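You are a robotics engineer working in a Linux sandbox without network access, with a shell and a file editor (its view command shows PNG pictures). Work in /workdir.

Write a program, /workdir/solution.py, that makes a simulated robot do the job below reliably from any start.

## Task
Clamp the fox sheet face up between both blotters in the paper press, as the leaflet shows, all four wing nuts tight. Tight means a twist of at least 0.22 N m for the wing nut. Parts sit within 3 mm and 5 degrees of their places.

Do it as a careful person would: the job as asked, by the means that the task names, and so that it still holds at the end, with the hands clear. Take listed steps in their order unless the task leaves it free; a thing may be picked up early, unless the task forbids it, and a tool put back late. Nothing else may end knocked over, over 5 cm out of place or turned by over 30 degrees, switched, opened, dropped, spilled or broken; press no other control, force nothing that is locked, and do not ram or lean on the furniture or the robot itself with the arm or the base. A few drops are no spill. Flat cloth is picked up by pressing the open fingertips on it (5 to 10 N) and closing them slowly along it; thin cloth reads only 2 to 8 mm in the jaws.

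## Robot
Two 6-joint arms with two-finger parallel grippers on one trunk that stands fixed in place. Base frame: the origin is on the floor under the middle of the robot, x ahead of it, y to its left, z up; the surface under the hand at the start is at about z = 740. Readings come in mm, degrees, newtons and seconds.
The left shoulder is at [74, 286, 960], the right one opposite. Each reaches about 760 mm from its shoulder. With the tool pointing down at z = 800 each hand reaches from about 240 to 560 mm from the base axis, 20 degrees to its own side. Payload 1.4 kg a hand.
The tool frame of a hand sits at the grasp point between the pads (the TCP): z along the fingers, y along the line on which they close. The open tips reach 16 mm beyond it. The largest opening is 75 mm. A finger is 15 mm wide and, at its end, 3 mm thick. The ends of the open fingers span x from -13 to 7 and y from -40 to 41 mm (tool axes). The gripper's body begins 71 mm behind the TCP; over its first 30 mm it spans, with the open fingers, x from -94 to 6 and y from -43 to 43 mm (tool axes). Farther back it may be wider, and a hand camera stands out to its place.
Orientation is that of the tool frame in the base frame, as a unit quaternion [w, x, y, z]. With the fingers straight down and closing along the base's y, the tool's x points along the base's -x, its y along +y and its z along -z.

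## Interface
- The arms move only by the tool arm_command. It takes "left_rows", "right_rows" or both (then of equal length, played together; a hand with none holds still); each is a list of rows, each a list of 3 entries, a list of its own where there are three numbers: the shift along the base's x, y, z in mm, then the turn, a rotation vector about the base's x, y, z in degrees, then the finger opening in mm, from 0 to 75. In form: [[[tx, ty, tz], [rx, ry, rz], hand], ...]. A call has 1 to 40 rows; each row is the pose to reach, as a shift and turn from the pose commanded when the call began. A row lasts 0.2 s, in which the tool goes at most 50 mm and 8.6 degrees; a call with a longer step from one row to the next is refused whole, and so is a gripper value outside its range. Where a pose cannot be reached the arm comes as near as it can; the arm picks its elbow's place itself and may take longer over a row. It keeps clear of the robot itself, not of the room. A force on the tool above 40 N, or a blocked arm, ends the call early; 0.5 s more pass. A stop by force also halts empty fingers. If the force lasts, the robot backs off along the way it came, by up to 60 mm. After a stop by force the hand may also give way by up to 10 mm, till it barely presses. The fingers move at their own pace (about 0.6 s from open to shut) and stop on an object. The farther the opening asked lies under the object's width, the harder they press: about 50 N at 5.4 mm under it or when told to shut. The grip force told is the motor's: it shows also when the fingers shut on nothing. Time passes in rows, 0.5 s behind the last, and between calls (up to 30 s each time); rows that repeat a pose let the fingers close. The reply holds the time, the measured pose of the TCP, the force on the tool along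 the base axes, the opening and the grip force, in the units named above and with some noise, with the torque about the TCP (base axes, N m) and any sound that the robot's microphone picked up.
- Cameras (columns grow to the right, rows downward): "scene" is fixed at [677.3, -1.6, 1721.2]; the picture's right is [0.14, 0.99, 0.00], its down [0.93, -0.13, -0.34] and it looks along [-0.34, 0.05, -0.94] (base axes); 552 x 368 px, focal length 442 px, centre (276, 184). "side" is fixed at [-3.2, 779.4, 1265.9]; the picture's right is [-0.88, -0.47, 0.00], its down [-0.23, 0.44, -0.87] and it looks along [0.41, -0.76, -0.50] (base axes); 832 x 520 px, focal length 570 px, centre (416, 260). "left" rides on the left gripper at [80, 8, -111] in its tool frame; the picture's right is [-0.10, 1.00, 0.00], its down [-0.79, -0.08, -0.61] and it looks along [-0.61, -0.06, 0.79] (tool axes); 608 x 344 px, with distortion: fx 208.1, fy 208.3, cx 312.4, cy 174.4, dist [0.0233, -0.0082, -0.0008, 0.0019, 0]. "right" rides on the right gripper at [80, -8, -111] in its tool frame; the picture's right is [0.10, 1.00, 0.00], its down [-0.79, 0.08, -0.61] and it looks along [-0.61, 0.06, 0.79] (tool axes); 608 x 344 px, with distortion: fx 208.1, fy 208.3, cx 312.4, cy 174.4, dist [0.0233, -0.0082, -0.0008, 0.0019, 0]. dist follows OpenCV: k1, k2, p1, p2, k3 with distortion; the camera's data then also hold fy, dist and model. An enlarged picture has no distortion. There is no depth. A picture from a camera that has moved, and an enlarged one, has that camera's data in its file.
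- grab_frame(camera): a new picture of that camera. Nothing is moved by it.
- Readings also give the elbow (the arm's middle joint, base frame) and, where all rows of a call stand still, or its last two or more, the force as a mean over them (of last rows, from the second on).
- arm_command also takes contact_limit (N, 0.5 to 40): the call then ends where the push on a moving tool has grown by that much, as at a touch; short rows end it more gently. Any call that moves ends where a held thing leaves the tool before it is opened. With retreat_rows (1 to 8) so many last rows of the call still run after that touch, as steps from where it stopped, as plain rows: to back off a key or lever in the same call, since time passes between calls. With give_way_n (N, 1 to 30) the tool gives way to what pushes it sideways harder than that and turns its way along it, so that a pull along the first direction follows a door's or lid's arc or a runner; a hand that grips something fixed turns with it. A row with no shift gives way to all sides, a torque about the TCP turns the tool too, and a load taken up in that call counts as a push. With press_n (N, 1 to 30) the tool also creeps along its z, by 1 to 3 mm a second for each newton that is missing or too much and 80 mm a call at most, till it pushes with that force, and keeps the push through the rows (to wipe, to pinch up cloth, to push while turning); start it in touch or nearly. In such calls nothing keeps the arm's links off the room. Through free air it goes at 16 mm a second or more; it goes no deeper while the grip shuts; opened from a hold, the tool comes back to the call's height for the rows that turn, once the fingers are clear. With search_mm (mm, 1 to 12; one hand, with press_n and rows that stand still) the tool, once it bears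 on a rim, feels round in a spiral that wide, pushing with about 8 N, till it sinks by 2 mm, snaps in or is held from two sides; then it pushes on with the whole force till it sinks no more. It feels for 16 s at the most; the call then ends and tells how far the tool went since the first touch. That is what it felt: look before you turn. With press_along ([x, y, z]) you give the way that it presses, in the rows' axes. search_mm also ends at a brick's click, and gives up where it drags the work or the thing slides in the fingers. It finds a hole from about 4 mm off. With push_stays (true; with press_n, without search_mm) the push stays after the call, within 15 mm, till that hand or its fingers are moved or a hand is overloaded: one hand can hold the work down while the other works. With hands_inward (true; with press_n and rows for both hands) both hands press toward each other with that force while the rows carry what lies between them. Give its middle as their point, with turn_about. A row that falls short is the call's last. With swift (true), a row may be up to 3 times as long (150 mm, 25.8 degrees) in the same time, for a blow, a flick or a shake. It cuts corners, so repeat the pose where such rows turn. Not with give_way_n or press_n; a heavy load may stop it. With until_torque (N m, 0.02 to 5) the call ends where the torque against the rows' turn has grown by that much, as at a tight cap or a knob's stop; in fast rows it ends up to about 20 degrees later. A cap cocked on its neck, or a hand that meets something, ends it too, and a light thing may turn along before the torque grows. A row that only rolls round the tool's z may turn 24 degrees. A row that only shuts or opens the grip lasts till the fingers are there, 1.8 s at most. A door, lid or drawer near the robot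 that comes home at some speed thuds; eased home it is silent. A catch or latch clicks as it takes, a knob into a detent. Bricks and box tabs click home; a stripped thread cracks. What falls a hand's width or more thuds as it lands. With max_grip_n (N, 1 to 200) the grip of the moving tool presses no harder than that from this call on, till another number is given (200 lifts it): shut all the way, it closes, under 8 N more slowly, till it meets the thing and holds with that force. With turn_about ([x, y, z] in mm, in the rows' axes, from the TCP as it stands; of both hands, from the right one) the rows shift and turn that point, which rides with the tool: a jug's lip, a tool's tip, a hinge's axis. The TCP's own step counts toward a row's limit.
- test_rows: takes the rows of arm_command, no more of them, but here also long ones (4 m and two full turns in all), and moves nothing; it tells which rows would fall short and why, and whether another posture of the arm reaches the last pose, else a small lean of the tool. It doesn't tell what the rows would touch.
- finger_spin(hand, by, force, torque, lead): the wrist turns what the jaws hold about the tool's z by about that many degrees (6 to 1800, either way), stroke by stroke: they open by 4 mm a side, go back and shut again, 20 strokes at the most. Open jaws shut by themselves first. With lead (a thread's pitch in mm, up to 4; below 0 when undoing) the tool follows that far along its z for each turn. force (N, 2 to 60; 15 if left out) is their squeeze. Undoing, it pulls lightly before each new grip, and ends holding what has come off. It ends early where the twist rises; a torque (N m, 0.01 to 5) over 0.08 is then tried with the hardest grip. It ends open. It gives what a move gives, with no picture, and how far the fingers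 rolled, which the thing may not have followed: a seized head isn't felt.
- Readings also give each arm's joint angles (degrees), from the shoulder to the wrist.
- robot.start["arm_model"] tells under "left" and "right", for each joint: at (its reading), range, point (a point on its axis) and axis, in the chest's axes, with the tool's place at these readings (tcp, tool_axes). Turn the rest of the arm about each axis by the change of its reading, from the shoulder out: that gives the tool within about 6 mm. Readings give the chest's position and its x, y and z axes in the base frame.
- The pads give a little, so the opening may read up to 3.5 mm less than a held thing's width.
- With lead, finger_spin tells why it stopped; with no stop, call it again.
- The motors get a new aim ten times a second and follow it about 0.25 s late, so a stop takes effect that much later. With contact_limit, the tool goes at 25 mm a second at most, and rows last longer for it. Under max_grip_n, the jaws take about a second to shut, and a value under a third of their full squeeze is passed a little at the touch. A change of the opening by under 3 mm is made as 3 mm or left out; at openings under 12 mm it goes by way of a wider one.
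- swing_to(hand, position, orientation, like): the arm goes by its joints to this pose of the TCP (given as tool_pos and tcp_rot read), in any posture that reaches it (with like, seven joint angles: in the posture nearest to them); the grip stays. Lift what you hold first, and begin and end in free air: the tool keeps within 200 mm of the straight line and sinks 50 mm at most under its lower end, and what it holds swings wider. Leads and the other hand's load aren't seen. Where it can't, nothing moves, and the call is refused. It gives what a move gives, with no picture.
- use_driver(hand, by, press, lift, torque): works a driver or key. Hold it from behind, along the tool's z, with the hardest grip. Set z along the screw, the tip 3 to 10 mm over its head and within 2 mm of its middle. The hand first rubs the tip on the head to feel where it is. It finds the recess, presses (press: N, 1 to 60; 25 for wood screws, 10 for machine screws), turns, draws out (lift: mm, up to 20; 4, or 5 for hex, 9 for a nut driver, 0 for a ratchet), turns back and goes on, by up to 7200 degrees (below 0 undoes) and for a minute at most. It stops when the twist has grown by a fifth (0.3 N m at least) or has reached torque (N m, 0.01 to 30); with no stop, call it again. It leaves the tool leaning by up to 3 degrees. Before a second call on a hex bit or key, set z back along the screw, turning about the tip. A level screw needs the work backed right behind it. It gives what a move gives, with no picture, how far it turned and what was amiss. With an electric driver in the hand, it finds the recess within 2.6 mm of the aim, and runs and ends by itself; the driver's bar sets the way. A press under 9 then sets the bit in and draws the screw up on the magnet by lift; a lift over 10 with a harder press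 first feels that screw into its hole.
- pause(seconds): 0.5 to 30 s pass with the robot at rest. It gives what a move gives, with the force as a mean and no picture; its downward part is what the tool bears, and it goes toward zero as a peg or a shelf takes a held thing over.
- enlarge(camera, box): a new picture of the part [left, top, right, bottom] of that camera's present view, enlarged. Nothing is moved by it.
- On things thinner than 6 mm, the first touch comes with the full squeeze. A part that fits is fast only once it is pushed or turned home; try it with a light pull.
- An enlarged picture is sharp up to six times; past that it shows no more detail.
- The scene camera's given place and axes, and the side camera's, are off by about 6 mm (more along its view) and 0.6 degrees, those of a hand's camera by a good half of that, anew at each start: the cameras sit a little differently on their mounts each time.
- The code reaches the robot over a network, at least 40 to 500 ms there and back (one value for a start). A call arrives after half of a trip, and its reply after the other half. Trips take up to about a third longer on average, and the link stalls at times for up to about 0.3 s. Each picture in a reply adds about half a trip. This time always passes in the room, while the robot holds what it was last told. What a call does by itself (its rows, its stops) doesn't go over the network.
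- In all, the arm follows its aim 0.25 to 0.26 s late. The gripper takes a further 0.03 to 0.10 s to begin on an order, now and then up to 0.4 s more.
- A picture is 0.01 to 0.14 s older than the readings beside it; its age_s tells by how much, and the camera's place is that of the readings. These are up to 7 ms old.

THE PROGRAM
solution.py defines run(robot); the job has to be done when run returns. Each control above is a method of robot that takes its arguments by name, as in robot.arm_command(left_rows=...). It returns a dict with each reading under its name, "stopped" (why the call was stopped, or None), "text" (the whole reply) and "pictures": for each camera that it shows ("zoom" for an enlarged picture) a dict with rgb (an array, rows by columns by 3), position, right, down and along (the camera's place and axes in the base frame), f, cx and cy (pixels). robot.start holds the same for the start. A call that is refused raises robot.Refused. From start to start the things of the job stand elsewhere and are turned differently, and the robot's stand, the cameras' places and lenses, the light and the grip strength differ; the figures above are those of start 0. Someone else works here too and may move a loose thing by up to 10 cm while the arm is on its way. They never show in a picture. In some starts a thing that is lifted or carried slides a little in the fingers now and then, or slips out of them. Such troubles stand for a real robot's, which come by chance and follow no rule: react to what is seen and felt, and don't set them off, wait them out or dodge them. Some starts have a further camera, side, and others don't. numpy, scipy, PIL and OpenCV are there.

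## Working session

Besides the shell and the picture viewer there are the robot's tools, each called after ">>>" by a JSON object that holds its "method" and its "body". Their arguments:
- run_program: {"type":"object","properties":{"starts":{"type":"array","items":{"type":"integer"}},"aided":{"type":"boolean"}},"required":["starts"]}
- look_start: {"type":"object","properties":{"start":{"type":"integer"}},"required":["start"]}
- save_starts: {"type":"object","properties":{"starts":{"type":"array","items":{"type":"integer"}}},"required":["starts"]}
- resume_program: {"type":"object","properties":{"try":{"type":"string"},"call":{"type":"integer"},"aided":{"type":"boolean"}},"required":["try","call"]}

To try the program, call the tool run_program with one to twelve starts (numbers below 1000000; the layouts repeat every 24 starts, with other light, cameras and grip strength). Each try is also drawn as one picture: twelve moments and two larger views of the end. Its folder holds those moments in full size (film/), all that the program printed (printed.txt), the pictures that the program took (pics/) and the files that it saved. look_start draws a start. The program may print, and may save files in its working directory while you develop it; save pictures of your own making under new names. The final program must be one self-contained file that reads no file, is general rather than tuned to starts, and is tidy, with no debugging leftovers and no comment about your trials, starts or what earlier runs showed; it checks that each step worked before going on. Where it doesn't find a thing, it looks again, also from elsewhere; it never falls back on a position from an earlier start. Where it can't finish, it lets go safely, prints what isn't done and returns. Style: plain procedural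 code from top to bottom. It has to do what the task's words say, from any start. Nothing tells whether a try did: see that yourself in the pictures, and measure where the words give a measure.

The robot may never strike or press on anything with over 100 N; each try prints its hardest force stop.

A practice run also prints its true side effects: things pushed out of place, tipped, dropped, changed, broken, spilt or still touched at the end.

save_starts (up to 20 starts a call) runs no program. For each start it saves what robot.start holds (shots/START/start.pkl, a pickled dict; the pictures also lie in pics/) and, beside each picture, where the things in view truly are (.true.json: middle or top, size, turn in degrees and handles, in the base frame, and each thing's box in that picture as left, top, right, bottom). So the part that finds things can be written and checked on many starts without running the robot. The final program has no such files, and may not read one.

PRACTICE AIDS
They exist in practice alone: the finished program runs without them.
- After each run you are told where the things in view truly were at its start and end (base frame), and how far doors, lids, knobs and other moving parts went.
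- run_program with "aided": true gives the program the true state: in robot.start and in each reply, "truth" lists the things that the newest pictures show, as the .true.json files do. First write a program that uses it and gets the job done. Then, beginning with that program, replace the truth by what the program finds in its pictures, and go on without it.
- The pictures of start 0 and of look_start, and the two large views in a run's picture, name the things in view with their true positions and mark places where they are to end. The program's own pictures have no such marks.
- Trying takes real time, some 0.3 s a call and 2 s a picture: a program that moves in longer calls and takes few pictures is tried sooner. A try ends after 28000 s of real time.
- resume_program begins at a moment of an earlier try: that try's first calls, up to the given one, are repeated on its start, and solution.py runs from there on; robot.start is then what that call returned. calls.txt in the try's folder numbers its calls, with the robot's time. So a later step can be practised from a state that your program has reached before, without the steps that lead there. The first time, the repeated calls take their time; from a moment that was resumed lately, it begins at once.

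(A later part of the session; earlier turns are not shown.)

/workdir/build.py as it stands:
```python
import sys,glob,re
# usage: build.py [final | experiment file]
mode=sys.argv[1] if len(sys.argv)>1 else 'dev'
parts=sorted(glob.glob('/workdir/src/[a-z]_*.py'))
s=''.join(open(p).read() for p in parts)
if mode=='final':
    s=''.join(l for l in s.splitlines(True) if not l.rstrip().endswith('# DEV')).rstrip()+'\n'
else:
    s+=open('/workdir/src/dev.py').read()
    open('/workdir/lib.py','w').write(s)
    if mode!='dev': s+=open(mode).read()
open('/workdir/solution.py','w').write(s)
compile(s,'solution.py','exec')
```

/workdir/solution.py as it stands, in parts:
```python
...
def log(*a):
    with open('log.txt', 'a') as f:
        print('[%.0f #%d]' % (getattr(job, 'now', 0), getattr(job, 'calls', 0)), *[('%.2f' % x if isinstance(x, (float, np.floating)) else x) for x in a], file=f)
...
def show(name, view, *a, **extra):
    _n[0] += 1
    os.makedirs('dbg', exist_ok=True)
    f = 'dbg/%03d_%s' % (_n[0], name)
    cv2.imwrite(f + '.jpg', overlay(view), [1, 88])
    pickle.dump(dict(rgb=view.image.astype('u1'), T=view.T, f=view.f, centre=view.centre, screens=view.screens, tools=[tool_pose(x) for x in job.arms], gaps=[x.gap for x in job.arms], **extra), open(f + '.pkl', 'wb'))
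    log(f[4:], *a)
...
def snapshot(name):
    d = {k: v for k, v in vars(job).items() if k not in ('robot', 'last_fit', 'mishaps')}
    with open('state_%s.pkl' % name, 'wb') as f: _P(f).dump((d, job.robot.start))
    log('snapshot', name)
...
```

>>> {"method": "run_program", "body": {"starts": [108,109,110,111,112,113,114,115,116,117,118,119]}}

```text
start 108: the program ran to its end; ended at 1775 s after 1101 calls; force stops 0; side effects: none; picture: runs/064_start108/film.png
truly, at the start (base frame, mm): press base middle [458.0, 200.0, 776.0], turned -90.0 degrees; blotter middle [483.0, -58.0, 815.0], turned 90.0 degrees; fox sheet middle [483.0, -11.0, 805.0], turned -90.0 degrees; blotter middle [483.0, -108.0, 815.0], turned 90.0 degrees; press plate middle [478.0, 549.0, 767.0], turned 30.0 degrees; spacer washer middle [532.0, 332.0, 752.0], turned -164.0 degrees; spacer washer middle [422.0, 333.0, 752.0], turned 34.0 degrees; spacer washer middle [311.0, 481.0, 752.0], turned 90.0 degrees; spacer washer middle [282.0, 570.0, 752.0], turned -98.0 degrees; wing nut middle [326.0, 40.0, 758.0], turned 160.0 degrees; wing nut middle [326.0, -22.0, 758.0], turned 175.0 degrees; wing nut middle [326.0, -84.0, 758.0], turned -170.0 degrees; wing nut middle [333.0, -152.0, 756.0], turned 136.0 degrees; sheet holder middle [483.0, -60.0, 762.0], turned -90.0 degrees; press drawing board middle [438.0, 200.0, 744.0], turned -90.0 degrees
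truly, at the end (base frame, mm): press base middle [461.0, 203.0, 776.0], turned -90.0 degrees; blotter middle [461.0, 203.0, 771.0], turned -89.0 degrees; fox sheet middle [461.0, 203.0, 772.0], turned -89.0 degrees; blotter middle [461.0, 203.0, 774.0], turned -88.0 degrees; press plate middle [461.0, 202.0, 794.0], turned -90.0 degrees; spacer washer middle [559.0, 278.0, 791.0], turned 110.0 degrees; spacer washer middle [364.0, 127.0, 791.0], turned -69.0 degrees; spacer washer middle [363.0, 277.0, 791.0], turned 53.0 degrees; spacer washer middle [559.0, 128.0, 791.0], turned -169.0 degrees; wing nut middle [363.0, 278.0, 805.0], turned -115.0 degrees; wing nut middle [363.0, 128.0, 805.0], turned -170.0 degrees; wing nut middle [559.0, 279.0, 805.0], turned -109.0 degrees; wing nut middle [559.0, 129.0, 805.0], turned -132.0 degrees; folded shirt middle [403.0, -545.0, 771.0], turned -89.0 degrees; folded shirt middle [413.0, -541.0, 750.0], turned -91.0 degrees
The press is loaded and its four nuts are tight.

start 109: the program ran to its end; ended at 1828 s after 1156 calls; force stops 0; side effects: none; picture: runs/064_start109/film.png
truly, at the start (base frame, mm): press base middle [458.0, 100.0, 776.0], turned -90.0 degrees; blotter middle [483.0, -158.0, 815.0], turned 90.0 degrees; fox sheet middle [483.0, -111.0, 805.0], turned -90.0 degrees; blotter middle [483.0, -208.0, 815.0], turned 90.0 degrees; press plate middle [473.0, 355.0, 767.0], turned -90.0 degrees; spacer washer middle [306.0, 54.0, 752.0], turned -90.0 degrees; spacer washer middle [275.0, 499.0, 749.0], turned -2.0 degrees; spacer washer middle [285.0, 427.0, 752.0], turned -39.0 degrees; spacer washer middle [474.0, 229.0, 752.0], turned 137.0 degrees; wing nut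 middle [337.0, -82.0, 756.0], turned 178.0 degrees; wing nut middle [343.0, -128.0, 756.0], turned -35.0 degrees; wing nut middle [326.0, -184.0, 758.0], turned -170.0 degrees; wing nut middle [326.0, -246.0, 758.0], turned -155.0 degrees; press drawing board middle [438.0, 100.0, 744.0], turned -90.0 degrees; sheet holder middle [483.0, -160.0, 762.0], turned -90.0 degrees
truly, at the end (base frame, mm): press base middle [459.0, 102.0, 776.0], turned -91.0 degrees; blotter middle [460.0, 101.0, 771.0], turned -92.0 degrees; fox sheet middle [460.0, 102.0, 772.0], turned -91.0 degrees; blotter middle [460.0, 102.0, 774.0], turned -92.0 degrees; press plate middle [459.0, 102.0, 794.0], turned -90.0 degrees; spacer washer middle [361.0, 28.0, 791.0], turned 160.0 degrees; spacer washer middle [557.0, 27.0, 791.0], turned -4.0 degrees; spacer washer middle [558.0, 176.0, 791.0], turned -115.0 degrees; spacer washer middle [361.0, 178.0, 791.0], turned -48.0 degrees; wing nut middle [558.0, 176.0, 805.0], turned -129.0 degrees; wing nut middle [556.0, 26.0, 805.0], turned 39.0 degrees; wing nut middle [362.0, 178.0, 805.0], turned -130.0 degrees; wing nut middle [360.0, 28.0, 805.0], turned -45.0 degrees; folded shirt middle [403.0, -645.0, 771.0], turned -89.0 degrees; folded shirt middle [413.0, -640.0, 750.0], turned -91.0 degrees
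The press is loaded and its four nuts are tight.

start 110: the program ran to its end; ended at 1992 s after 1195 calls; force stops 0; side effects: none; picture: runs/064_start110/film.png
truly, at the start (base frame, mm): press base middle [508.0, 0.0, 776.0], turned -90.0 degrees; blotter middle [533.0, -258.0, 815.0], turned 90.0 degrees; fox sheet middle [533.0, -211.0, 805.0], turned -90.0 degrees; blotter middle [533.0, -308.0, 815.0], turned 90.0 degrees; press plate middle [549.0, 335.0, 767.0], turned -2.0 degrees; spacer washer middle [329.0, 111.0, 752.0], turned -10.0 degrees; spacer washer middle [392.0, 127.0, 752.0], turned -15.0 degrees; spacer washer middle [446.0, 125.0, 752.0], turned 70.0 degrees; spacer washer middle [371.0, 316.0, 752.0], turned -23.0 degrees; wing nut middle [376.0, -160.0, 758.0], turned 160.0 degrees; wing nut middle [354.0, -243.0, 756.0], turned 154.0 degrees; wing nut middle [376.0, -284.0, 758.0], turned -170.0 degrees; wing nut middle [376.0, -346.0, 758.0], turned -155.0 degrees; sheet holder middle [533.0, -260.0, 762.0], turned -90.0 degrees; press drawing board middle [488.0, 0.0, 744.0], turned -90.0 degrees
truly, at the end (base frame, mm): press base middle [503.0, 2.0, 776.0], turned -94.0 degrees; blotter middle [503.0, 3.0, 771.0], turned -94.0 degrees; fox sheet middle [504.0, 2.0, 772.0], turned -95.0 degrees; blotter middle [505.0, 3.0, 774.0], turned -94.0 degrees; press plate middle [504.0, 3.0, 794.0], turned -94.0 degrees; spacer washer middle [411.0, 85.0, 791.0], turned -14.0 degrees; spacer washer middle [400.0, -65.0, 789.0], turned -34.0 degrees; spacer washer middle [607.0, 69.0, 793.0], turned -14.0 degrees; spacer washer middle [595.0, -80.0, 791.0], turned -42.0 degrees; wing nut middle [411.0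, 84.0, 805.0], turned -157.0 degrees; wing nut middle [606.0, 69.0, 807.0], turned -138.0 degrees; wing nut middle [595.0, -81.0, 805.0], turned 56.0 degrees; wing nut middle [399.0, -66.0, 803.0], turned -53.0 degrees
The press is loaded and its four nuts are tight.

start 111: the program ran to its end; ended at 3180 s after 1903 calls; force stops 0; side effects: none; picture: runs/064_start111/film.png
truly, at the start (base frame, mm): press base middle [508.0, 50.0, 776.0], turned -90.0 degrees; blotter middle [533.0, -208.0, 815.0], turned 90.0 degrees; fox sheet middle [533.0, -161.0, 805.0], turned -90.0 degrees; blotter middle [533.0, -258.0, 815.0], turned 90.0 degrees; press plate middle [523.0, 305.0, 767.0], turned -90.0 degrees; spacer washer middle [415.0, 430.0, 752.0], turned 80.0 degrees; spacer washer middle [370.0, 173.0, 752.0], turned 65.0 degrees; spacer washer middle [335.0, 438.0, 752.0], turned 2.0 degrees; spacer washer middle [477.0, 173.0, 752.0], turned 155.0 degrees; wing nut middle [376.0, -110.0, 758.0], turned 160.0 degrees; wing nut middle [376.0, -172.0, 758.0], turned 175.0 degrees; wing nut middle [376.0, -234.0, 758.0], turned -170.0 degrees; wing nut middle [384.0, -306.0, 756.0], turned -57.0 degrees; folded shirt middle [453.0, -695.0, 771.0], turned -89.0 degrees; folded shirt middle [463.0, -691.0, 750.0], turned -91.0 degrees
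truly, at the end (base frame, mm): press base middle [511.0, 49.0, 775.0], turned -91.0 degrees; blotter middle [512.0, 50.0, 770.0], turned -93.0 degrees; fox sheet middle [510.0, 52.0, 771.0], turned -94.0 degrees; blotter middle [511.0, 50.0, 773.0], turned -87.0 degrees; press plate middle [512.0, 49.0, 793.0], turned -91.0 degrees; spacer washer middle [610.0, 123.0, 791.0], turned 61.0 degrees; spacer washer middle [415.0, 125.0, 789.0], turned -42.0 degrees; spacer washer middle [609.0, -26.0, 791.0], turned -45.0 degrees; spacer washer middle [412.0, -24.0, 789.0], turned 29.0 degrees; wing nut middle [610.0, 123.0, 805.0], turned -111.0 degrees; wing nut middle [414.0, 125.0, 803.0], turned -148.0 degrees; wing nut middle [412.0, -25.0, 803.0], turned -20.0 degrees; wing nut middle [608.0, -27.0, 805.0], turned -1.0 degrees
The press is loaded and its four nuts are tight.

start 112: the program ran to its end; ended at 1907 s after 1157 calls; force stops 0; side effects: none; picture: runs/064_start112/film.png
truly, at the start (base frame, mm): press base middle [458.0, 50.0, 776.0], turned -90.0 degrees; blotter middle [483.0, -208.0, 815.0], turned 90.0 degrees; fox sheet middle [483.0, -161.0, 805.0], turned -90.0 degrees; blotter middle [483.0, -258.0, 815.0], turned 90.0 degrees; press plate middle [510.0, 300.0, 767.0], turned 3.0 degrees; spacer washer middle [273.0, 221.0, 749.0], turned -74.0 degrees; spacer washer middle [311.0, 273.0, 752.0], turned 90.0 degrees; spacer washer middle [320.0, 448.0, 750.0], turned -138.0 degrees; spacer washer middle [286.0, 394.0, 752.0], turned -94.0 degrees; wing nut middle [326.0, -110.0, 758.0], turned 160.0 degrees; wing nut middle [326.0, -172.0, 758.0], turned 175.0 degrees; wing nut middle [326.0, -234.0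, 758.0], turned -170.0 degrees; wing nut middle [326.0, -296.0, 758.0], turned -155.0 degrees; sheet holder middle [483.0, -210.0, 762.0], turned -90.0 degrees; press drawing board middle [438.0, 50.0, 744.0], turned -90.0 degrees
truly, at the end (base frame, mm): press base middle [463.0, 50.0, 776.0], turned -90.0 degrees; blotter middle [463.0, 51.0, 771.0], turned -90.0 degrees; fox sheet middle [464.0, 50.0, 772.0], turned -91.0 degrees; blotter middle [464.0, 50.0, 774.0], turned -88.0 degrees; press plate middle [464.0, 50.0, 794.0], turned -90.0 degrees; spacer washer middle [560.0, 126.0, 791.0], turned -82.0 degrees; spacer washer middle [366.0, -25.0, 791.0], turned 83.0 degrees; spacer washer middle [562.0, -23.0, 791.0], turned 105.0 degrees; spacer washer middle [366.0, 124.0, 791.0], turned 167.0 degrees; wing nut middle [561.0, 126.0, 805.0], turned -121.0 degrees; wing nut middle [365.0, 125.0, 805.0], turned -146.0 degrees; wing nut middle [562.0, -24.0, 805.0], turned 48.0 degrees; wing nut middle [366.0, -25.0, 805.0], turned -90.0 degrees; folded shirt middle [403.0, -695.0, 771.0], turned -89.0 degrees; folded shirt middle [413.0, -691.0, 750.0], turned -91.0 degrees
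The press is loaded and its four nuts are tight.

start 113: the program ran to its end; ended at 2096 s after 1288 calls; force stops 0; side effects: none; picture: runs/064_start113/film.png
truly, at the start (base frame, mm): press base middle [508.0, 100.0, 776.0], turned -90.0 degrees; blotter middle [533.0, -158.0, 815.0], turned 90.0 degrees; fox sheet middle [533.0, -111.0, 805.0], turned -90.0 degrees; blotter middle [533.0, -208.0, 815.0], turned 90.0 degrees; press plate middle [523.0, 355.0, 767.0], turned -90.0 degrees; spacer washer middle [529.0, 234.0, 752.0], turned -180.0 degrees; spacer washer middle [463.0, 485.0, 752.0], turned -31.0 degrees; spacer washer middle [370.0, 222.0, 752.0], turned -111.0 degrees; spacer washer middle [332.0, 363.0, 752.0], turned 3.0 degrees; wing nut middle [376.0, -60.0, 758.0], turned 160.0 degrees; wing nut middle [389.0, -133.0, 756.0], turned -134.0 degrees; wing nut middle [367.0, -174.0, 756.0], turned -5.0 degrees; wing nut middle [376.0, -246.0, 758.0], turned -155.0 degrees; press drawing board middle [488.0, 100.0, 744.0], turned -90.0 degrees; sheet holder middle [533.0, -160.0, 762.0], turned -90.0 degrees
truly, at the end (base frame, mm): press base middle [512.0, 100.0, 775.0], turned -93.0 degrees; blotter middle [513.0, 101.0, 770.0], turned -92.0 degrees; fox sheet middle [513.0, 101.0, 771.0], turned -93.0 degrees; blotter middle [513.0, 100.0, 773.0], turned -95.0 degrees; press plate middle [511.0, 100.0, 793.0], turned -93.0 degrees; spacer washer middle [418.0, 179.0, 789.0], turned 137.0 degrees; spacer washer middle [606.0, 20.0, 791.0], turned -78.0 degrees; spacer washer middle [614.0, 170.0, 791.0], turned -101.0 degrees; spacer washer middle [410.0, 30.0, 789.0], turned -37.0 degrees; wing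 nut middle [613.0, 170.0, 805.0], turned -101.0 degrees; wing nut middle [606.0, 21.0, 805.0], turned -113.0 degrees; wing nut middle [418.0, 180.0, 803.0], turned 19.0 degrees; wing nut middle [410.0, 30.0, 803.0], turned -76.0 degrees
The press is loaded and its four nuts are tight.

start 114: the program ran to its end; ended at 2154 s after 1146 calls; force stops 0; side effects: none; picture: runs/064_start114/film.png
truly, at the start (base frame, mm): press base middle [508.0, 150.0, 776.0], turned -90.0 degrees; blotter middle [533.0, -108.0, 815.0], turned 90.0 degrees; fox sheet middle [533.0, -61.0, 805.0], turned -90.0 degrees; blotter middle [533.0, -158.0, 815.0], turned 90.0 degrees; press plate middle [523.0, 405.0, 767.0], turned -90.0 degrees; spacer washer middle [342.0, 367.0, 752.0], turned -121.0 degrees; spacer washer middle [503.0, 537.0, 752.0], turned 112.0 degrees; spacer washer middle [324.0, 220.0, 750.0], turned -84.0 degrees; spacer washer middle [393.0, 529.0, 752.0], turned -25.0 degrees; wing nut middle [378.0, 5.0, 756.0], turned 72.0 degrees; wing nut middle [376.0, -72.0, 758.0], turned 175.0 degrees; wing nut middle [376.0, -134.0, 758.0], turned -170.0 degrees; wing nut middle [376.0, -196.0, 758.0], turned -155.0 degrees; folded shirt middle [453.0, -595.0, 771.0], turned -89.0 degrees; press drawing board middle [488.0, 150.0, 744.0], turned -90.0 degrees; folded shirt middle [463.0, -591.0, 750.0], turned -91.0 degrees
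truly, at the end (base frame, mm): press base middle [507.0, 148.0, 776.0], turned -93.0 degrees; blotter middle [506.0, 148.0, 771.0], turned -92.0 degrees; fox sheet middle [507.0, 148.0, 772.0], turned -94.0 degrees; blotter middle [506.0, 148.0, 774.0], turned -92.0 degrees; press plate middle [506.0, 148.0, 794.0], turned -93.0 degrees; spacer washer middle [609.0, 217.0, 791.0], turned -147.0 degrees; spacer washer middle [405.0, 79.0, 791.0], turned 34.0 degrees; spacer washer middle [600.0, 68.0, 791.0], turned -43.0 degrees; spacer washer middle [414.0, 229.0, 791.0], turned -91.0 degrees; wing nut middle [405.0, 78.0, 805.0], turned 165.0 degrees; wing nut middle [609.0, 217.0, 805.0], turned -152.0 degrees; wing nut middle [413.0, 228.0, 805.0], turned -119.0 degrees; wing nut middle [600.0, 67.0, 805.0], turned -128.0 degrees
The press is loaded and its four nuts are tight.

start 115: the program ran to its end; ended at 1896 s after 1106 calls; force stops 0; side effects: none; picture: runs/064_start115/film.png
truly, at the start (base frame, mm): press base middle [458.0, 50.0, 776.0], turned -90.0 degrees; blotter middle [483.0, -208.0, 815.0], turned 90.0 degrees; fox sheet middle [483.0, -161.0, 805.0], turned -90.0 degrees; blotter middle [483.0, -258.0, 815.0], turned 90.0 degrees; press plate middle [519.0, 295.0, 767.0], turned 2.0 degrees; spacer washer middle [386.0, 428.0, 752.0], turned 63.0 degrees; spacer washer middle [303.0, 426.0, 752.0], turned 31.0 degrees; spacer washer middle [341.0, 184.0, 752.0], turned -142.0 degrees; spacer washer middle [275.0, 193.0, 750.0], turned 136.0 degrees; wing nut middle [326.0, -110.0, 758.0], turned 160.0 degrees; wing nut middle [326.0, -172.0, 758.0], turned 175.0 degrees; wing nut middle [326.0,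 -234.0, 758.0], turned -170.0 degrees; wing nut middle [312.0, -315.0, 756.0], turned -179.0 degrees; sheet holder middle [483.0, -210.0, 762.0], turned -90.0 degrees; press drawing board middle [438.0, 50.0, 744.0], turned -90.0 degrees
truly, at the end (base frame, mm): press base middle [467.0, 49.0, 775.0], turned -91.0 degrees; blotter middle [466.0, 50.0, 770.0], turned -91.0 degrees; fox sheet middle [468.0, 48.0, 771.0], turned -92.0 degrees; blotter middle [468.0, 48.0, 773.0], turned -91.0 degrees; press plate middle [467.0, 49.0, 793.0], turned 89.0 degrees; spacer washer middle [565.0, 123.0, 791.0], turned 26.0 degrees; spacer washer middle [370.0, 126.0, 789.0], turned -55.0 degrees; spacer washer middle [367.0, -23.0, 789.0], turned 95.0 degrees; spacer washer middle [563.0, -28.0, 791.0], turned 173.0 degrees; wing nut middle [566.0, 122.0, 805.0], turned -158.0 degrees; wing nut middle [367.0, -24.0, 803.0], turned -133.0 degrees; wing nut middle [370.0, 126.0, 803.0], turned -134.0 degrees; wing nut middle [563.0, -28.0, 805.0], turned -128.0 degrees; folded shirt middle [403.0, -695.0, 771.0], turned -89.0 degrees; folded shirt middle [413.0, -690.0, 750.0], turned -91.0 degrees
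The press is loaded and its four nuts are tight.

start 116: the program ran to its end; ended at 2135 s after 1379 calls; force stops 0; side effects: none; picture: runs/064_start116/film.png
truly, at the start (base frame, mm): press base middle [466.0, 19.0, 776.0], turned -89.0 degrees; blotter middle [483.0, -208.0, 815.0], turned 90.0 degrees; fox sheet middle [483.0, -161.0, 805.0], turned -90.0 degrees; blotter middle [483.0, -258.0, 815.0], turned 90.0 degrees; press plate middle [481.0, 369.0, 767.0], turned -177.0 degrees; spacer washer middle [274.0, 245.0, 750.0], turned 97.0 degrees; spacer washer middle [493.0, 209.0, 752.0], turned 146.0 degrees; spacer washer middle [447.0, 212.0, 752.0], turned -120.0 degrees; spacer washer middle [326.0, 214.0, 752.0], turned 162.0 degrees; wing nut middle [326.0, -110.0, 758.0], turned 160.0 degrees; wing nut middle [326.0, -172.0, 758.0], turned 175.0 degrees; wing nut middle [309.0, -216.0, 756.0], turned -65.0 degrees; wing nut middle [327.0, -280.0, 756.0], turned -84.0 degrees; press drawing board middle [438.0, 50.0, 744.0], turned -90.0 degrees; sheet holder middle [483.0, -210.0, 762.0], turned -90.0 degrees
truly, at the end (base frame, mm): press base middle [470.0, 20.0, 775.0], turned -89.0 degrees; blotter middle [471.0, 20.0, 770.0], turned -89.0 degrees; fox sheet middle [471.0, 20.0, 771.0], turned -89.0 degrees; blotter middle [471.0, 20.0, 773.0], turned -89.0 degrees; press plate middle [470.0, 20.0, 793.0], turned 91.0 degrees; spacer washer middle [569.0, -53.0, 791.0], turned 147.0 degrees; spacer washer middle [373.0, -55.0, 789.0], turned 103.0 degrees; spacer washer middle [568.0, 96.0, 791.0], turned -136.0 degrees; spacer washer middle [372.0, 94.0, 789.0], turned 151.0 degrees; wing nut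 middle [567.0, 96.0, 805.0], turned -143.0 degrees; wing nut middle [373.0, -56.0, 803.0], turned -44.0 degrees; wing nut middle [569.0, -54.0, 805.0], turned 17.0 degrees; wing nut middle [371.0, 94.0, 803.0], turned 59.0 degrees; folded shirt middle [403.0, -695.0, 771.0], turned -89.0 degrees; folded shirt middle [413.0, -691.0, 750.0], turned -91.0 degrees
The press is loaded and its four nuts are tight.

start 117: the program ran to its end; ended at 1953 s after 1219 calls; force stops 0; side effects: none; picture: runs/064_start117/film.png
truly, at the start (base frame, mm): press base middle [558.0, 50.0, 776.0], turned -90.0 degrees; blotter middle [583.0, -208.0, 815.0], turned 90.0 degrees; fox sheet middle [583.0, -161.0, 805.0], turned -90.0 degrees; blotter middle [583.0, -258.0, 815.0], turned 90.0 degrees; press plate middle [540.0, 258.0, 767.0], turned 92.0 degrees; spacer washer middle [469.0, 449.0, 750.0], turned -118.0 degrees; spacer washer middle [396.0, 437.0, 752.0], turned 159.0 degrees; spacer washer middle [397.0, 74.0, 752.0], turned 99.0 degrees; spacer washer middle [530.0, 449.0, 750.0], turned -57.0 degrees; wing nut middle [426.0, -110.0, 758.0], turned 160.0 degrees; wing nut middle [425.0, -189.0, 756.0], turned 91.0 degrees; wing nut middle [426.0, -234.0, 758.0], turned -170.0 degrees; wing nut middle [426.0, -296.0, 758.0], turned -155.0 degrees; folded shirt middle [503.0, -695.0, 771.0], turned -89.0 degrees; folded shirt middle [513.0, -691.0, 750.0], turned -91.0 degrees
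truly, at the end (base frame, mm): press base middle [562.0, 46.0, 775.0], turned -92.0 degrees; blotter middle [562.0, 46.0, 770.0], turned -94.0 degrees; fox sheet middle [562.0, 45.0, 771.0], turned -93.0 degrees; blotter middle [563.0, 46.0, 773.0], turned -92.0 degrees; press plate middle [561.0, 47.0, 793.0], turned 88.0 degrees; spacer washer middle [662.0, 118.0, 791.0], turned 163.0 degrees; spacer washer middle [461.0, -24.0, 789.0], turned 69.0 degrees; spacer washer middle [466.0, 126.0, 789.0], turned -170.0 degrees; spacer washer middle [656.0, -33.0, 791.0], turned -173.0 degrees; wing nut middle [662.0, 117.0, 805.0], turned -131.0 degrees; wing nut middle [467.0, 125.0, 803.0], turned -131.0 degrees; wing nut middle [460.0, -24.0, 803.0], turned 125.0 degrees; wing nut middle [656.0, -33.0, 805.0], turned -120.0 degrees
The press is loaded and its four nuts are tight.

start 118: the program ran to its end; ended at 2080 s after 1063 calls; force stops 0; side effects: none; picture: runs/064_start118/film.png
truly, at the start (base frame, mm): press base middle [433.0, 144.0, 776.0], turned 179.0 degrees; blotter middle [483.0, -108.0, 815.0], turned 90.0 degrees; fox sheet middle [483.0, -61.0, 805.0], turned -90.0 degrees; blotter middle [483.0, -158.0, 815.0], turned 90.0 degrees; press plate middle [498.0, 431.0, 767.0], turned -170.0 degrees; spacer washer middle [325.0, 481.0, 752.0], turned -121.0 degrees; spacer washer middle [351.0, 336.0, 752.0], turned 56.0 degrees; spacer washer middle [300.0, 223.0, 752.0], turned -87.0 degrees; spacer washer middle [274.0, 388.0, 750.0], turned 90.0 degrees; wing nut middle [334.0, -39.0, 756.0], turned -6.0 degrees; wing nut middle [326.0, -72.0, 758.0], turned 175.0 degrees; wing nut middle [326.0, -134.0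, 758.0], turned -170.0 degrees; wing nut middle [326.0, -180.0, 756.0], turned -162.0 degrees; press drawing board middle [438.0, 150.0, 744.0], turned -90.0 degrees; sheet holder middle [483.0, -110.0, 762.0], turned -90.0 degrees; leaflet middle [732.0, 149.0, 873.0], turned -90.0 degrees
truly, at the end (base frame, mm): press base middle [433.0, 147.0, 776.0], turned 180.0 degrees; blotter middle [433.0, 148.0, 771.0], turned 180.0 degrees; fox sheet middle [432.0, 148.0, 772.0], turned 179.0 degrees; blotter middle [432.0, 148.0, 774.0], turned 179.0 degrees; press plate middle [433.0, 147.0, 794.0], turned 0.0 degrees; spacer washer middle [359.0, 245.0, 791.0], turned -171.0 degrees; spacer washer middle [357.0, 50.0, 791.0], turned 28.0 degrees; spacer washer middle [509.0, 244.0, 791.0], turned 25.0 degrees; spacer washer middle [508.0, 47.0, 791.0], turned 101.0 degrees; wing nut middle [508.0, 48.0, 805.0], turned 29.0 degrees; wing nut middle [358.0, 49.0, 805.0], turned -78.0 degrees; wing nut middle [359.0, 245.0, 805.0], turned -120.0 degrees; wing nut middle [509.0, 244.0, 805.0], turned -123.0 degrees; folded shirt middle [403.0, -595.0, 771.0], turned -89.0 degrees; folded shirt middle [413.0, -591.0, 750.0], turned -91.0 degrees
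The press is loaded and its four nuts are tight.

start 119: the program ran to its end; ended at 2066 s after 1121 calls; force stops 0; side effects: none; picture: runs/064_start119/film.png
truly, at the start (base frame, mm): press base middle [532.0, 166.0, 776.0], turned 75.0 degrees; blotter middle [583.0, -108.0, 815.0], turned 90.0 degrees; fox sheet middle [583.0, -61.0, 805.0], turned -90.0 degrees; blotter middle [583.0, -158.0, 815.0], turned 90.0 degrees; press plate middle [573.0, 405.0, 767.0], turned -90.0 degrees; spacer washer middle [392.0, 496.0, 752.0], turned 5.0 degrees; spacer washer middle [461.0, 531.0, 752.0], turned -157.0 degrees; spacer washer middle [405.0, 366.0, 752.0], turned -55.0 degrees; spacer washer middle [417.0, 419.0, 752.0], turned 179.0 degrees; wing nut middle [426.0, -10.0, 758.0], turned 160.0 degrees; wing nut middle [426.0, -72.0, 758.0], turned 175.0 degrees; wing nut middle [426.0, -134.0, 758.0], turned -170.0 degrees; wing nut middle [442.0, -213.0, 756.0], turned 35.0 degrees; press drawing board middle [538.0, 150.0, 744.0], turned -90.0 degrees; folded shirt middle [503.0, -595.0, 771.0], turned -89.0 degrees; folded shirt middle [513.0, -591.0, 750.0], turned -91.0 degrees
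truly, at the end (base frame, mm): press base middle [536.0, 169.0, 775.0], turned 76.0 degrees; blotter middle [536.0, 169.0, 770.0], turned -105.0 degrees; fox sheet middle [535.0, 167.0, 771.0], turned -104.0 degrees; blotter middle [535.0, 168.0, 773.0], turned -105.0 degrees; press plate middle [535.0, 169.0, 793.0], turned -104.0 degrees; spacer washer middle [459.0, 267.0, 789.0], turned -25.0 degrees; spacer washer middle [648.0, 218.0, 791.0], turned 153.0 degrees; spacer washer middle [421.0, 121.0, 788.0], turned -93.0 degrees; spacer washer middle [611.0, 72.0, 791.0], turned 138.0 degrees; wing nut middle [422.0, 121.0, 803.0], turned -166.0 degrees; wing nut middle [612.0, 72.0, 805.0], turned -155.0 degrees; wing nut middle [459.0, 266.0, 803.0], turned -159.0 degrees; wing nut middle [649.0, 218.0, 805.0], turned -11.0 degrees
The press is loaded and its four nuts are tight.
```

```bash
cd /workdir && for d in runs/064_start*; do echo "== $d"; grep TROUBLE $d/log.txt | cut -c1-170; done
```

```text
== runs/064_start108
== runs/064_start109
[397 #339] TROUBLE put_washers Trouble('a part is not where it was seen') 
[1054 #751] TROUBLE put_nuts Trouble('the fingers did not close on the part as they should') 
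== runs/064_start110
[461 #357] TROUBLE put_washers Slip('the arm was stopped: stopped in row 4 (left hand): the held thing left the tool; the commanded pose is now the measured one') 
[489 #385] TROUBLE put_washers Trouble('a part is not where it was seen') 
[920 #671] TROUBLE put_nuts Slip('the arm was stopped: stopped in row 5 (right hand): the held thing left the tool; the commanded pose is now the measured one') 
[1620 #1007] TROUBLE tighten_nuts Trouble('a nut does not stand on its stud as it should') 
== runs/064_start111
[900 #649] TROUBLE stack_sheets Trouble('a sheet could not be brought to its place') 
[2186 #1411] TROUBLE put_nuts Trouble('the fingers did not close on the part as they should') 
== runs/064_start112
[1180 #746] TROUBLE put_nuts Slip('the arm was stopped: stopped in row 6 (right hand): the held thing left the tool; the commanded pose is now the measured one') 
== runs/064_start113
[512 #425] TROUBLE put_washers Trouble('a stud is not where it was seen') 
[1094 #764] TROUBLE put_nuts Slip('the arm was stopped: stopped in row 5 (right hand): the held thing left the tool; the commanded pose is now the measured one') 
[1917 #1159] TROUBLE tighten_nuts Trouble('a nut does not stand on its stud as it should') 
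== runs/064_start114
== runs/064_start115
[515 #414] TROUBLE put_nuts Trouble('a part is not where it was seen') 
== runs/064_start116
[1019 #728] TROUBLE put_nuts Trouble('the fingers did not close on the part as they should') 
[1872 #1200] TROUBLE tighten_nuts Trouble('a nut does not stand on its stud as it should') 
== runs/064_start117
[364 #288] TROUBLE lay_plate Trouble('the fingers did not close on the part as they should') 
== runs/064_start118
[1032 #577] TROUBLE put_nuts Trouble('the fingers did not close on the part as they should') 
== runs/064_start119
```

```bash
cd /workdir && grep -n "slid \|snapshot\|TOW\|SLIDE\|TIGHTEN\|rough\|slide with\|MOVE\|WASHER\|NUT " runs/064_start111/log.txt | cut -c1-190 | head -100
```

```text
52:[88 #67] snapshot cal
65:[130 #92] snapshot laid0
67:[130 #94] rough [-4.95 -0.96 -2.  ]
69:[130 #94] slide with right [50.  0.] 0.12 [ 0.46  0.32 -0.83] [ 31.61  50.89  -6.32 -85.36   1.67 -88.91] [-6.1  -0.26 -1.91]
107:[179 #135] slid [ 0.3   0.39 -2.06] 3.95 4.00
110:[195 #142] rough [ 1.04  1.07 -2.  ]
112:[195 #142] slide with left [50. 34.] 0.27 [ 0.59 -0.25 -0.77] [-17.55  43.8   13.27 -99.57  -5.28  72.53] [ 1.04  0.62 -2.  ]
122:[218 #154] slid [-0.01  0.92 -1.82] 1.28 4.00
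125:[232 #161] rough [ 1.04  1.07 -2.  ]
140:[276 #188] snapshot laid1
143:[276 #190] slide with right [ 50. -17.] 0.53 [ 0.46  0.31 -0.83] [ 30.11  48.84  -2.54 -87.05   1.75 -88.8 ] [-5.15  0.   -2.4 ]
175:[319 #226] slid [-0.2   1.05 -2.49] 1.29 1.50
179:[333 #233] slide with right [-50. -34.] 0.05 [ 0.37  0.29 -0.88] [ 34.51  36.19  17.1  -87.92   1.59 -88.04] [ 0.1   1.2  -2.49]
223:[384 #281] slid [ 0.1  -1.75 -2.58] 0.49 1.50
227:[396 #288] slide with right [ 50. -17.] 0.08 [ 0.47  0.31 -0.83] [ 29.71  49.6   -4.   -86.37   1.74 -88.81] [ 0.55 -1.3  -2.67]
259:[439 #324] slid [-0.35  0.6  -2.49] 2.59 1.50
277:[496 #356] snapshot laid2
279:[496 #358] rough [ -2.87 -18.95   0.  ]
281:[496 #358] slide with left [0. 0.] 0.00 [ 0.55 -0.33 -0.77] [ -25.14   39.41   21.23 -103.07   -5.39   72.39] [ -4.72 -19.1   -0.93]
321:[544 #401] slid [-0.02  0.45  4.59] 1.96 1.50
324:[557 #408] rough [ 1.05 -0.93  4.  ]
326:[557 #408] slide with right [ 50. -34.] 1.75 [ 0.47  0.3  -0.83] [ 28.74  48.92  -3.21 -86.46   1.77 -88.77] [0.5  0.07 4.6 ]
336:[582 #422] slid [-2.05 -1.83  4.15] 0.39 1.50
339:[595 #429] rough [-0.95 -0.94  4.  ]
341:[595 #429] slide with left [-25.  34.] 0.46 [ 0.5  -0.26 -0.83] [ -34.56   33.06   32.13 -101.42    2.36 -102.14] [-2.1  -1.64  4.24]
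385:[649 #477] slid [0.05 0.26 4.15] 3.64 1.50
388:[662 #484] rough [ 1.05 -0.93  4.  ]
390:[662 #484] slide with right [ 50. -34.] 1.67 [ 0.47  0.3  -0.83] [ 28.72  48.85  -3.08 -86.52   1.77 -88.77] [ 0.5  -0.08  4.33]
396:[684 #494] slid [-1.65 -1.93  3.97] 0.42 1.50
399:[697 #501] rough [-0.95 -2.94  2.  ]
401:[697 #501] slide with left [-25.  34.] 0.57 [ 0.5  -0.26 -0.83] [ -34.52   33.17   31.91 -101.31    2.35 -102.16] [-1.4  -1.94  4.07]
415:[726 #519] slid [1.2  0.91 3.89] 1.83 1.50
418:[740 #526] rough [3.04 1.08 4.  ]
420:[740 #526] slide with right [ 50. -34.] 0.49 [ 0.47  0.3  -0.83] [ 28.75  49.04  -3.45 -86.35   1.76 -88.77] [1.34 0.93 4.  ]
444:[776 #554] slid [-1.56 -1.77  3.46] 1.10 1.50
447:[789 #561] rough [-0.95 -2.94  2.  ]
449:[789 #561] slide with left [-50. -17.] 0.67 [ 0.53 -0.36 -0.77] [ -27.69   34.19   31.6  -108.11   -5.71   72.01] [-1.25 -1.64  3.62]
485:[834 #601] slid [-1.1   2.96  4.85] 1.13 1.50
488:[845 #608] rough [1.03 3.07 4.  ]
490:[845 #608] slide with right [ 50. -34.] 0.74 [ 0.47  0.3  -0.83] [ 29.01  49.03  -3.43 -86.36   1.76 -88.78] [-0.52  2.52  4.69]
522:[886 #644] slid [-1.82 -2.23  3.64] 3.83 1.50
524:[900 #649] TROUBLE stack_sheets Trouble('a sheet could not be brought to its place') 
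525:[900 #649] snapshot trouble649
538:[908 #672] rough [-0.95 -3.06  2.  ]
540:[908 #672] slide with left [-50. -17.] 0.49 [ 0.53 -0.36 -0.77] [ -27.75   34.23   31.53 -108.07   -5.7    72.02] [-1.4  -2.06  3.71]
584:[966 #720] slid [-0.95  5.59  5.72] 1.69 1.50
587:[978 #727] rough [1.04 4.94 6.  ]
589:[978 #727] slide with right [ 50. -34.] 0.39 [ 0.47  0.31 -0.83] [ 29.28  49.53  -4.38 -85.91   1.74 -88.81] [-0.26  4.94  5.4 ]
605:[1011 #746] slid [-2.51  1.09  4.71] 25.56 5.76
608:[1026 #753] rough [-0.96  0.94  4.  ]
610:[1026 #753] slide with right [50.  0.] 1.20 [ 0.45  0.33 -0.83] [ 31.73  53.92 -14.19 -80.52   1.83 -76.68] [-1.41  1.94  5.02]
624:[1058 #771] slid [-2.26  1.24  4.84] 23.20 5.76
627:[1074 #778] rough [1.04 0.94 4.  ]
629:[1074 #778] slide with left [50. 34.] 0.66 [ 0.59 -0.25 -0.77] [ -16.93   42.     16.06 -100.53   -5.36   72.43] [-0.96  2.09  5.11]
639:[1095 #790] slid [ 1.49 -2.21  4.39] 1.30 1.50
642:[1108 #797] rough [ 3.05 -3.06  4.  ]
644:[1108 #797] slide with right [-25. -34.] 0.37 [ 0.45  0.33 -0.83] [ 31.69  37.07  18.78 -96.46   2.1  -88.27] [ 2.05 -2.36  4.42]
658:[1136 #815] slid [-1.65  0.59  3.64] 3.02 1.50
661:[1148 #822] rough [-0.96  0.94  4.  ]
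663:[1148 #822] slide with right [ 50. -17.] 1.33 [ 0.46  0.31 -0.83] [ 30.49  50.26  -5.78 -85.26   1.7  -88.87] [-2.11  1.24  3.91]
707:[1199 #870] slid [-2.01 -1.81  3.19] 1.06 1.50
710:[1213 #877] rough [-0.95 -1.06  2.  ]
712:[1213 #877] slide with left [-50. -17.] 0.62 [ 0.53 -0.36 -0.77] [ -27.7    34.08   31.81 -108.21   -5.72   72.  ] [-1.95 -1.61  3.29]
740:[1250 #909] slid [-0.8   1.14  3.38] 3.12 1.50
743:[1263 #916] rough [1.04 0.94 2.  ]
745:[1263 #916] snapshot sheets
770:[1325 #953] snapshot plate
788:[1325 #969] WASHER left [479.09 174.   751.91] 80 11 2 -42.65
825:[1387 #1008] WASHER left [372.06 174.42 751.97] 80 11 1 -26.35
860:[1428 #1046] TOW left 1 [-100.  120.    0.] [-107.6   111.02    0.      0.      0.     -5.46] 12.00
873:[1470 #1064] WASHER left [418.28 430.94 751.81] 20 11 0 -11.16
899:[1503 #1091] WASHER left [338.3  439.12 751.89] 20 11 3 -29.26
916:[1534 #1115] snapshot washers
917:[1534 #1115] NUT right [ 376.23 -231.79  747.98] 0 2
977:[1709 #1190] snapshot down1
978:[1709 #1190] NUT left [ 376.67 -108.18  747.97] 180 0
1030:[1891 #1270] snapshot down2
1031:[1891 #1270] MOVE right [ 376.49 -169.91  747.88] 0.43 (0, 5) 5 [395.45 -14.01 765.52]
1042:[1921 #1290] NUT left [395.57 -14.5  748.07] 0 1
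1130:[2161 #1396] snapshot down3
1131:[2161 #1396] MOVE right [ 394.12 -299.84  755.64] 90.26 (180, 41) -28 [ 396.57 -228.59  771.13]
1143:[2186 #1411] snapshot trouble1411
1151:[2202 #1429] MOVE right [ 397.56 -306.09  760.08] 118.76 (0, -13) 20 [ 392.37 -234.14  767.85]
1164:[2233 #1449] MOVE right [ 386.98 -234.64  759.93] 119.31 (0, 5) 38 [ 390.71 -175.34  765.95]
1178:[2260 #1471] MOVE right [ 390.77 -175.86  760.02] 120.38 (0, -7) 29 [ 391.92 -135.35  767.23]
1191:[2287 #1493] MOVE right [ 389.21 -135.69  759.88] 118.72 (0, -1) 32 [392.35 -95.61 766.23]
1204:[2314 #1515] MOVE right [ 388.26 -101.19  755.87] 89.87 (0, -19) 44 [390.19 -77.32 769.71]
1218:[2342 #1536] NUT left [392.03 -76.29 748.12] 180 3
1276:[2547 #1618] snapshot down4
1288:[2582 #1631] TIGHTEN 0 1.12 False -1.54
1300:[2620 #1646] TIGHTEN 2 1.97 False -0.29
1310:[2647 #1656] TIGHTEN 1 2.20 False -0.33
1320:[2677 #1666] TIGHTEN 3 0.47 False -0.32
1332:[2715 #1681] TIGHTEN 0 1.11 False -1.21
1344:[2753 #1696] TIGHTEN 2 0.21 False -0.25
1354:[2781 #1706] TIGHTEN 1 1.28 False -0.03
1366:[2805 #1716] TIGHTEN 3 0 True 59.88
1378:[2842 #1731] TIGHTEN 0 0.54 False -1.08
1390:[2882 #1746] TIGHTEN 2 0 False 153.30
1400:[2910 #1756] TIGHTEN 1 0.03 False 1.50
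```

```bash
cd /workdir && python3 build.py final && python3 lint.py && grep -c "DEV\|log(\"\|show(\|snapshot(" solution.py; cp solution.py final_065.py; rm -rf src_bak_065; cp -r src src_bak_065; tail -45 solution.py
```

```text
unused top: ['run']
dups []
undefined: []
attrs never read set()
2970 lines; >120: 0
0
                survey()
                job.troubled = False
            return step()
        except job.mishaps as trouble:
            job.setbacks = 1 if progress() > job.reached else job.setbacks + 1
            job.troubled, job.reached = True, max(job.reached, progress())
            if job.setbacks == 12:
                raise Trouble(str(trouble))


def start_job(robot):
    job.robot, job.mishaps = robot, (Trouble, robot.Refused, ValueError, cv2.error)
    job.arms = [make_arm("left"), make_arm("right")]
    note(robot.start)
    job.scene_pose = camera_pose(robot.start["pictures"]["scene"])
    job.sheets, job.plate = [new_part(kind, None, "racked") for kind, _, _ in SLOTS], new_part(PLATE, None)
    job.washers, job.nuts, job.seats = [], [], new_seats()
    job.base = job.home = None
    job.setbacks, job.chance = 0, np.random.default_rng(0)
    job.stacked, job.surveyed, job.closed, job.troubled = 0, False, False, False


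STEPS = [(survey, "finding the parts"), (calibrate_arms, "calibrating the arms"), (stack_sheets, "laying the sheets"),
         (lay_plate, "laying the plate"), (survey, "finding the washers and nuts"),
         (put_washers, "putting on the washers"), (put_nuts, "putting on the nuts"),
         (tighten_nuts, "tightening the nuts"), (survey, "looking at the press"),
         (return_press, "sliding the press back to its place")]


def do_steps(steps):
    for i, (step, _) in enumerate(steps):
        try:
            attempt(step)
        except Trouble as trouble:
            print("Not done: %s (%s)." % (", ".join(name for _, name in steps[i:]), trouble))
            return False
    return True


def run(robot):
    start_job(robot)
    if do_steps(STEPS):
        print("The press is loaded and its four nuts are tight.")
    for arm in job.arms:
        withdraw(arm)
```

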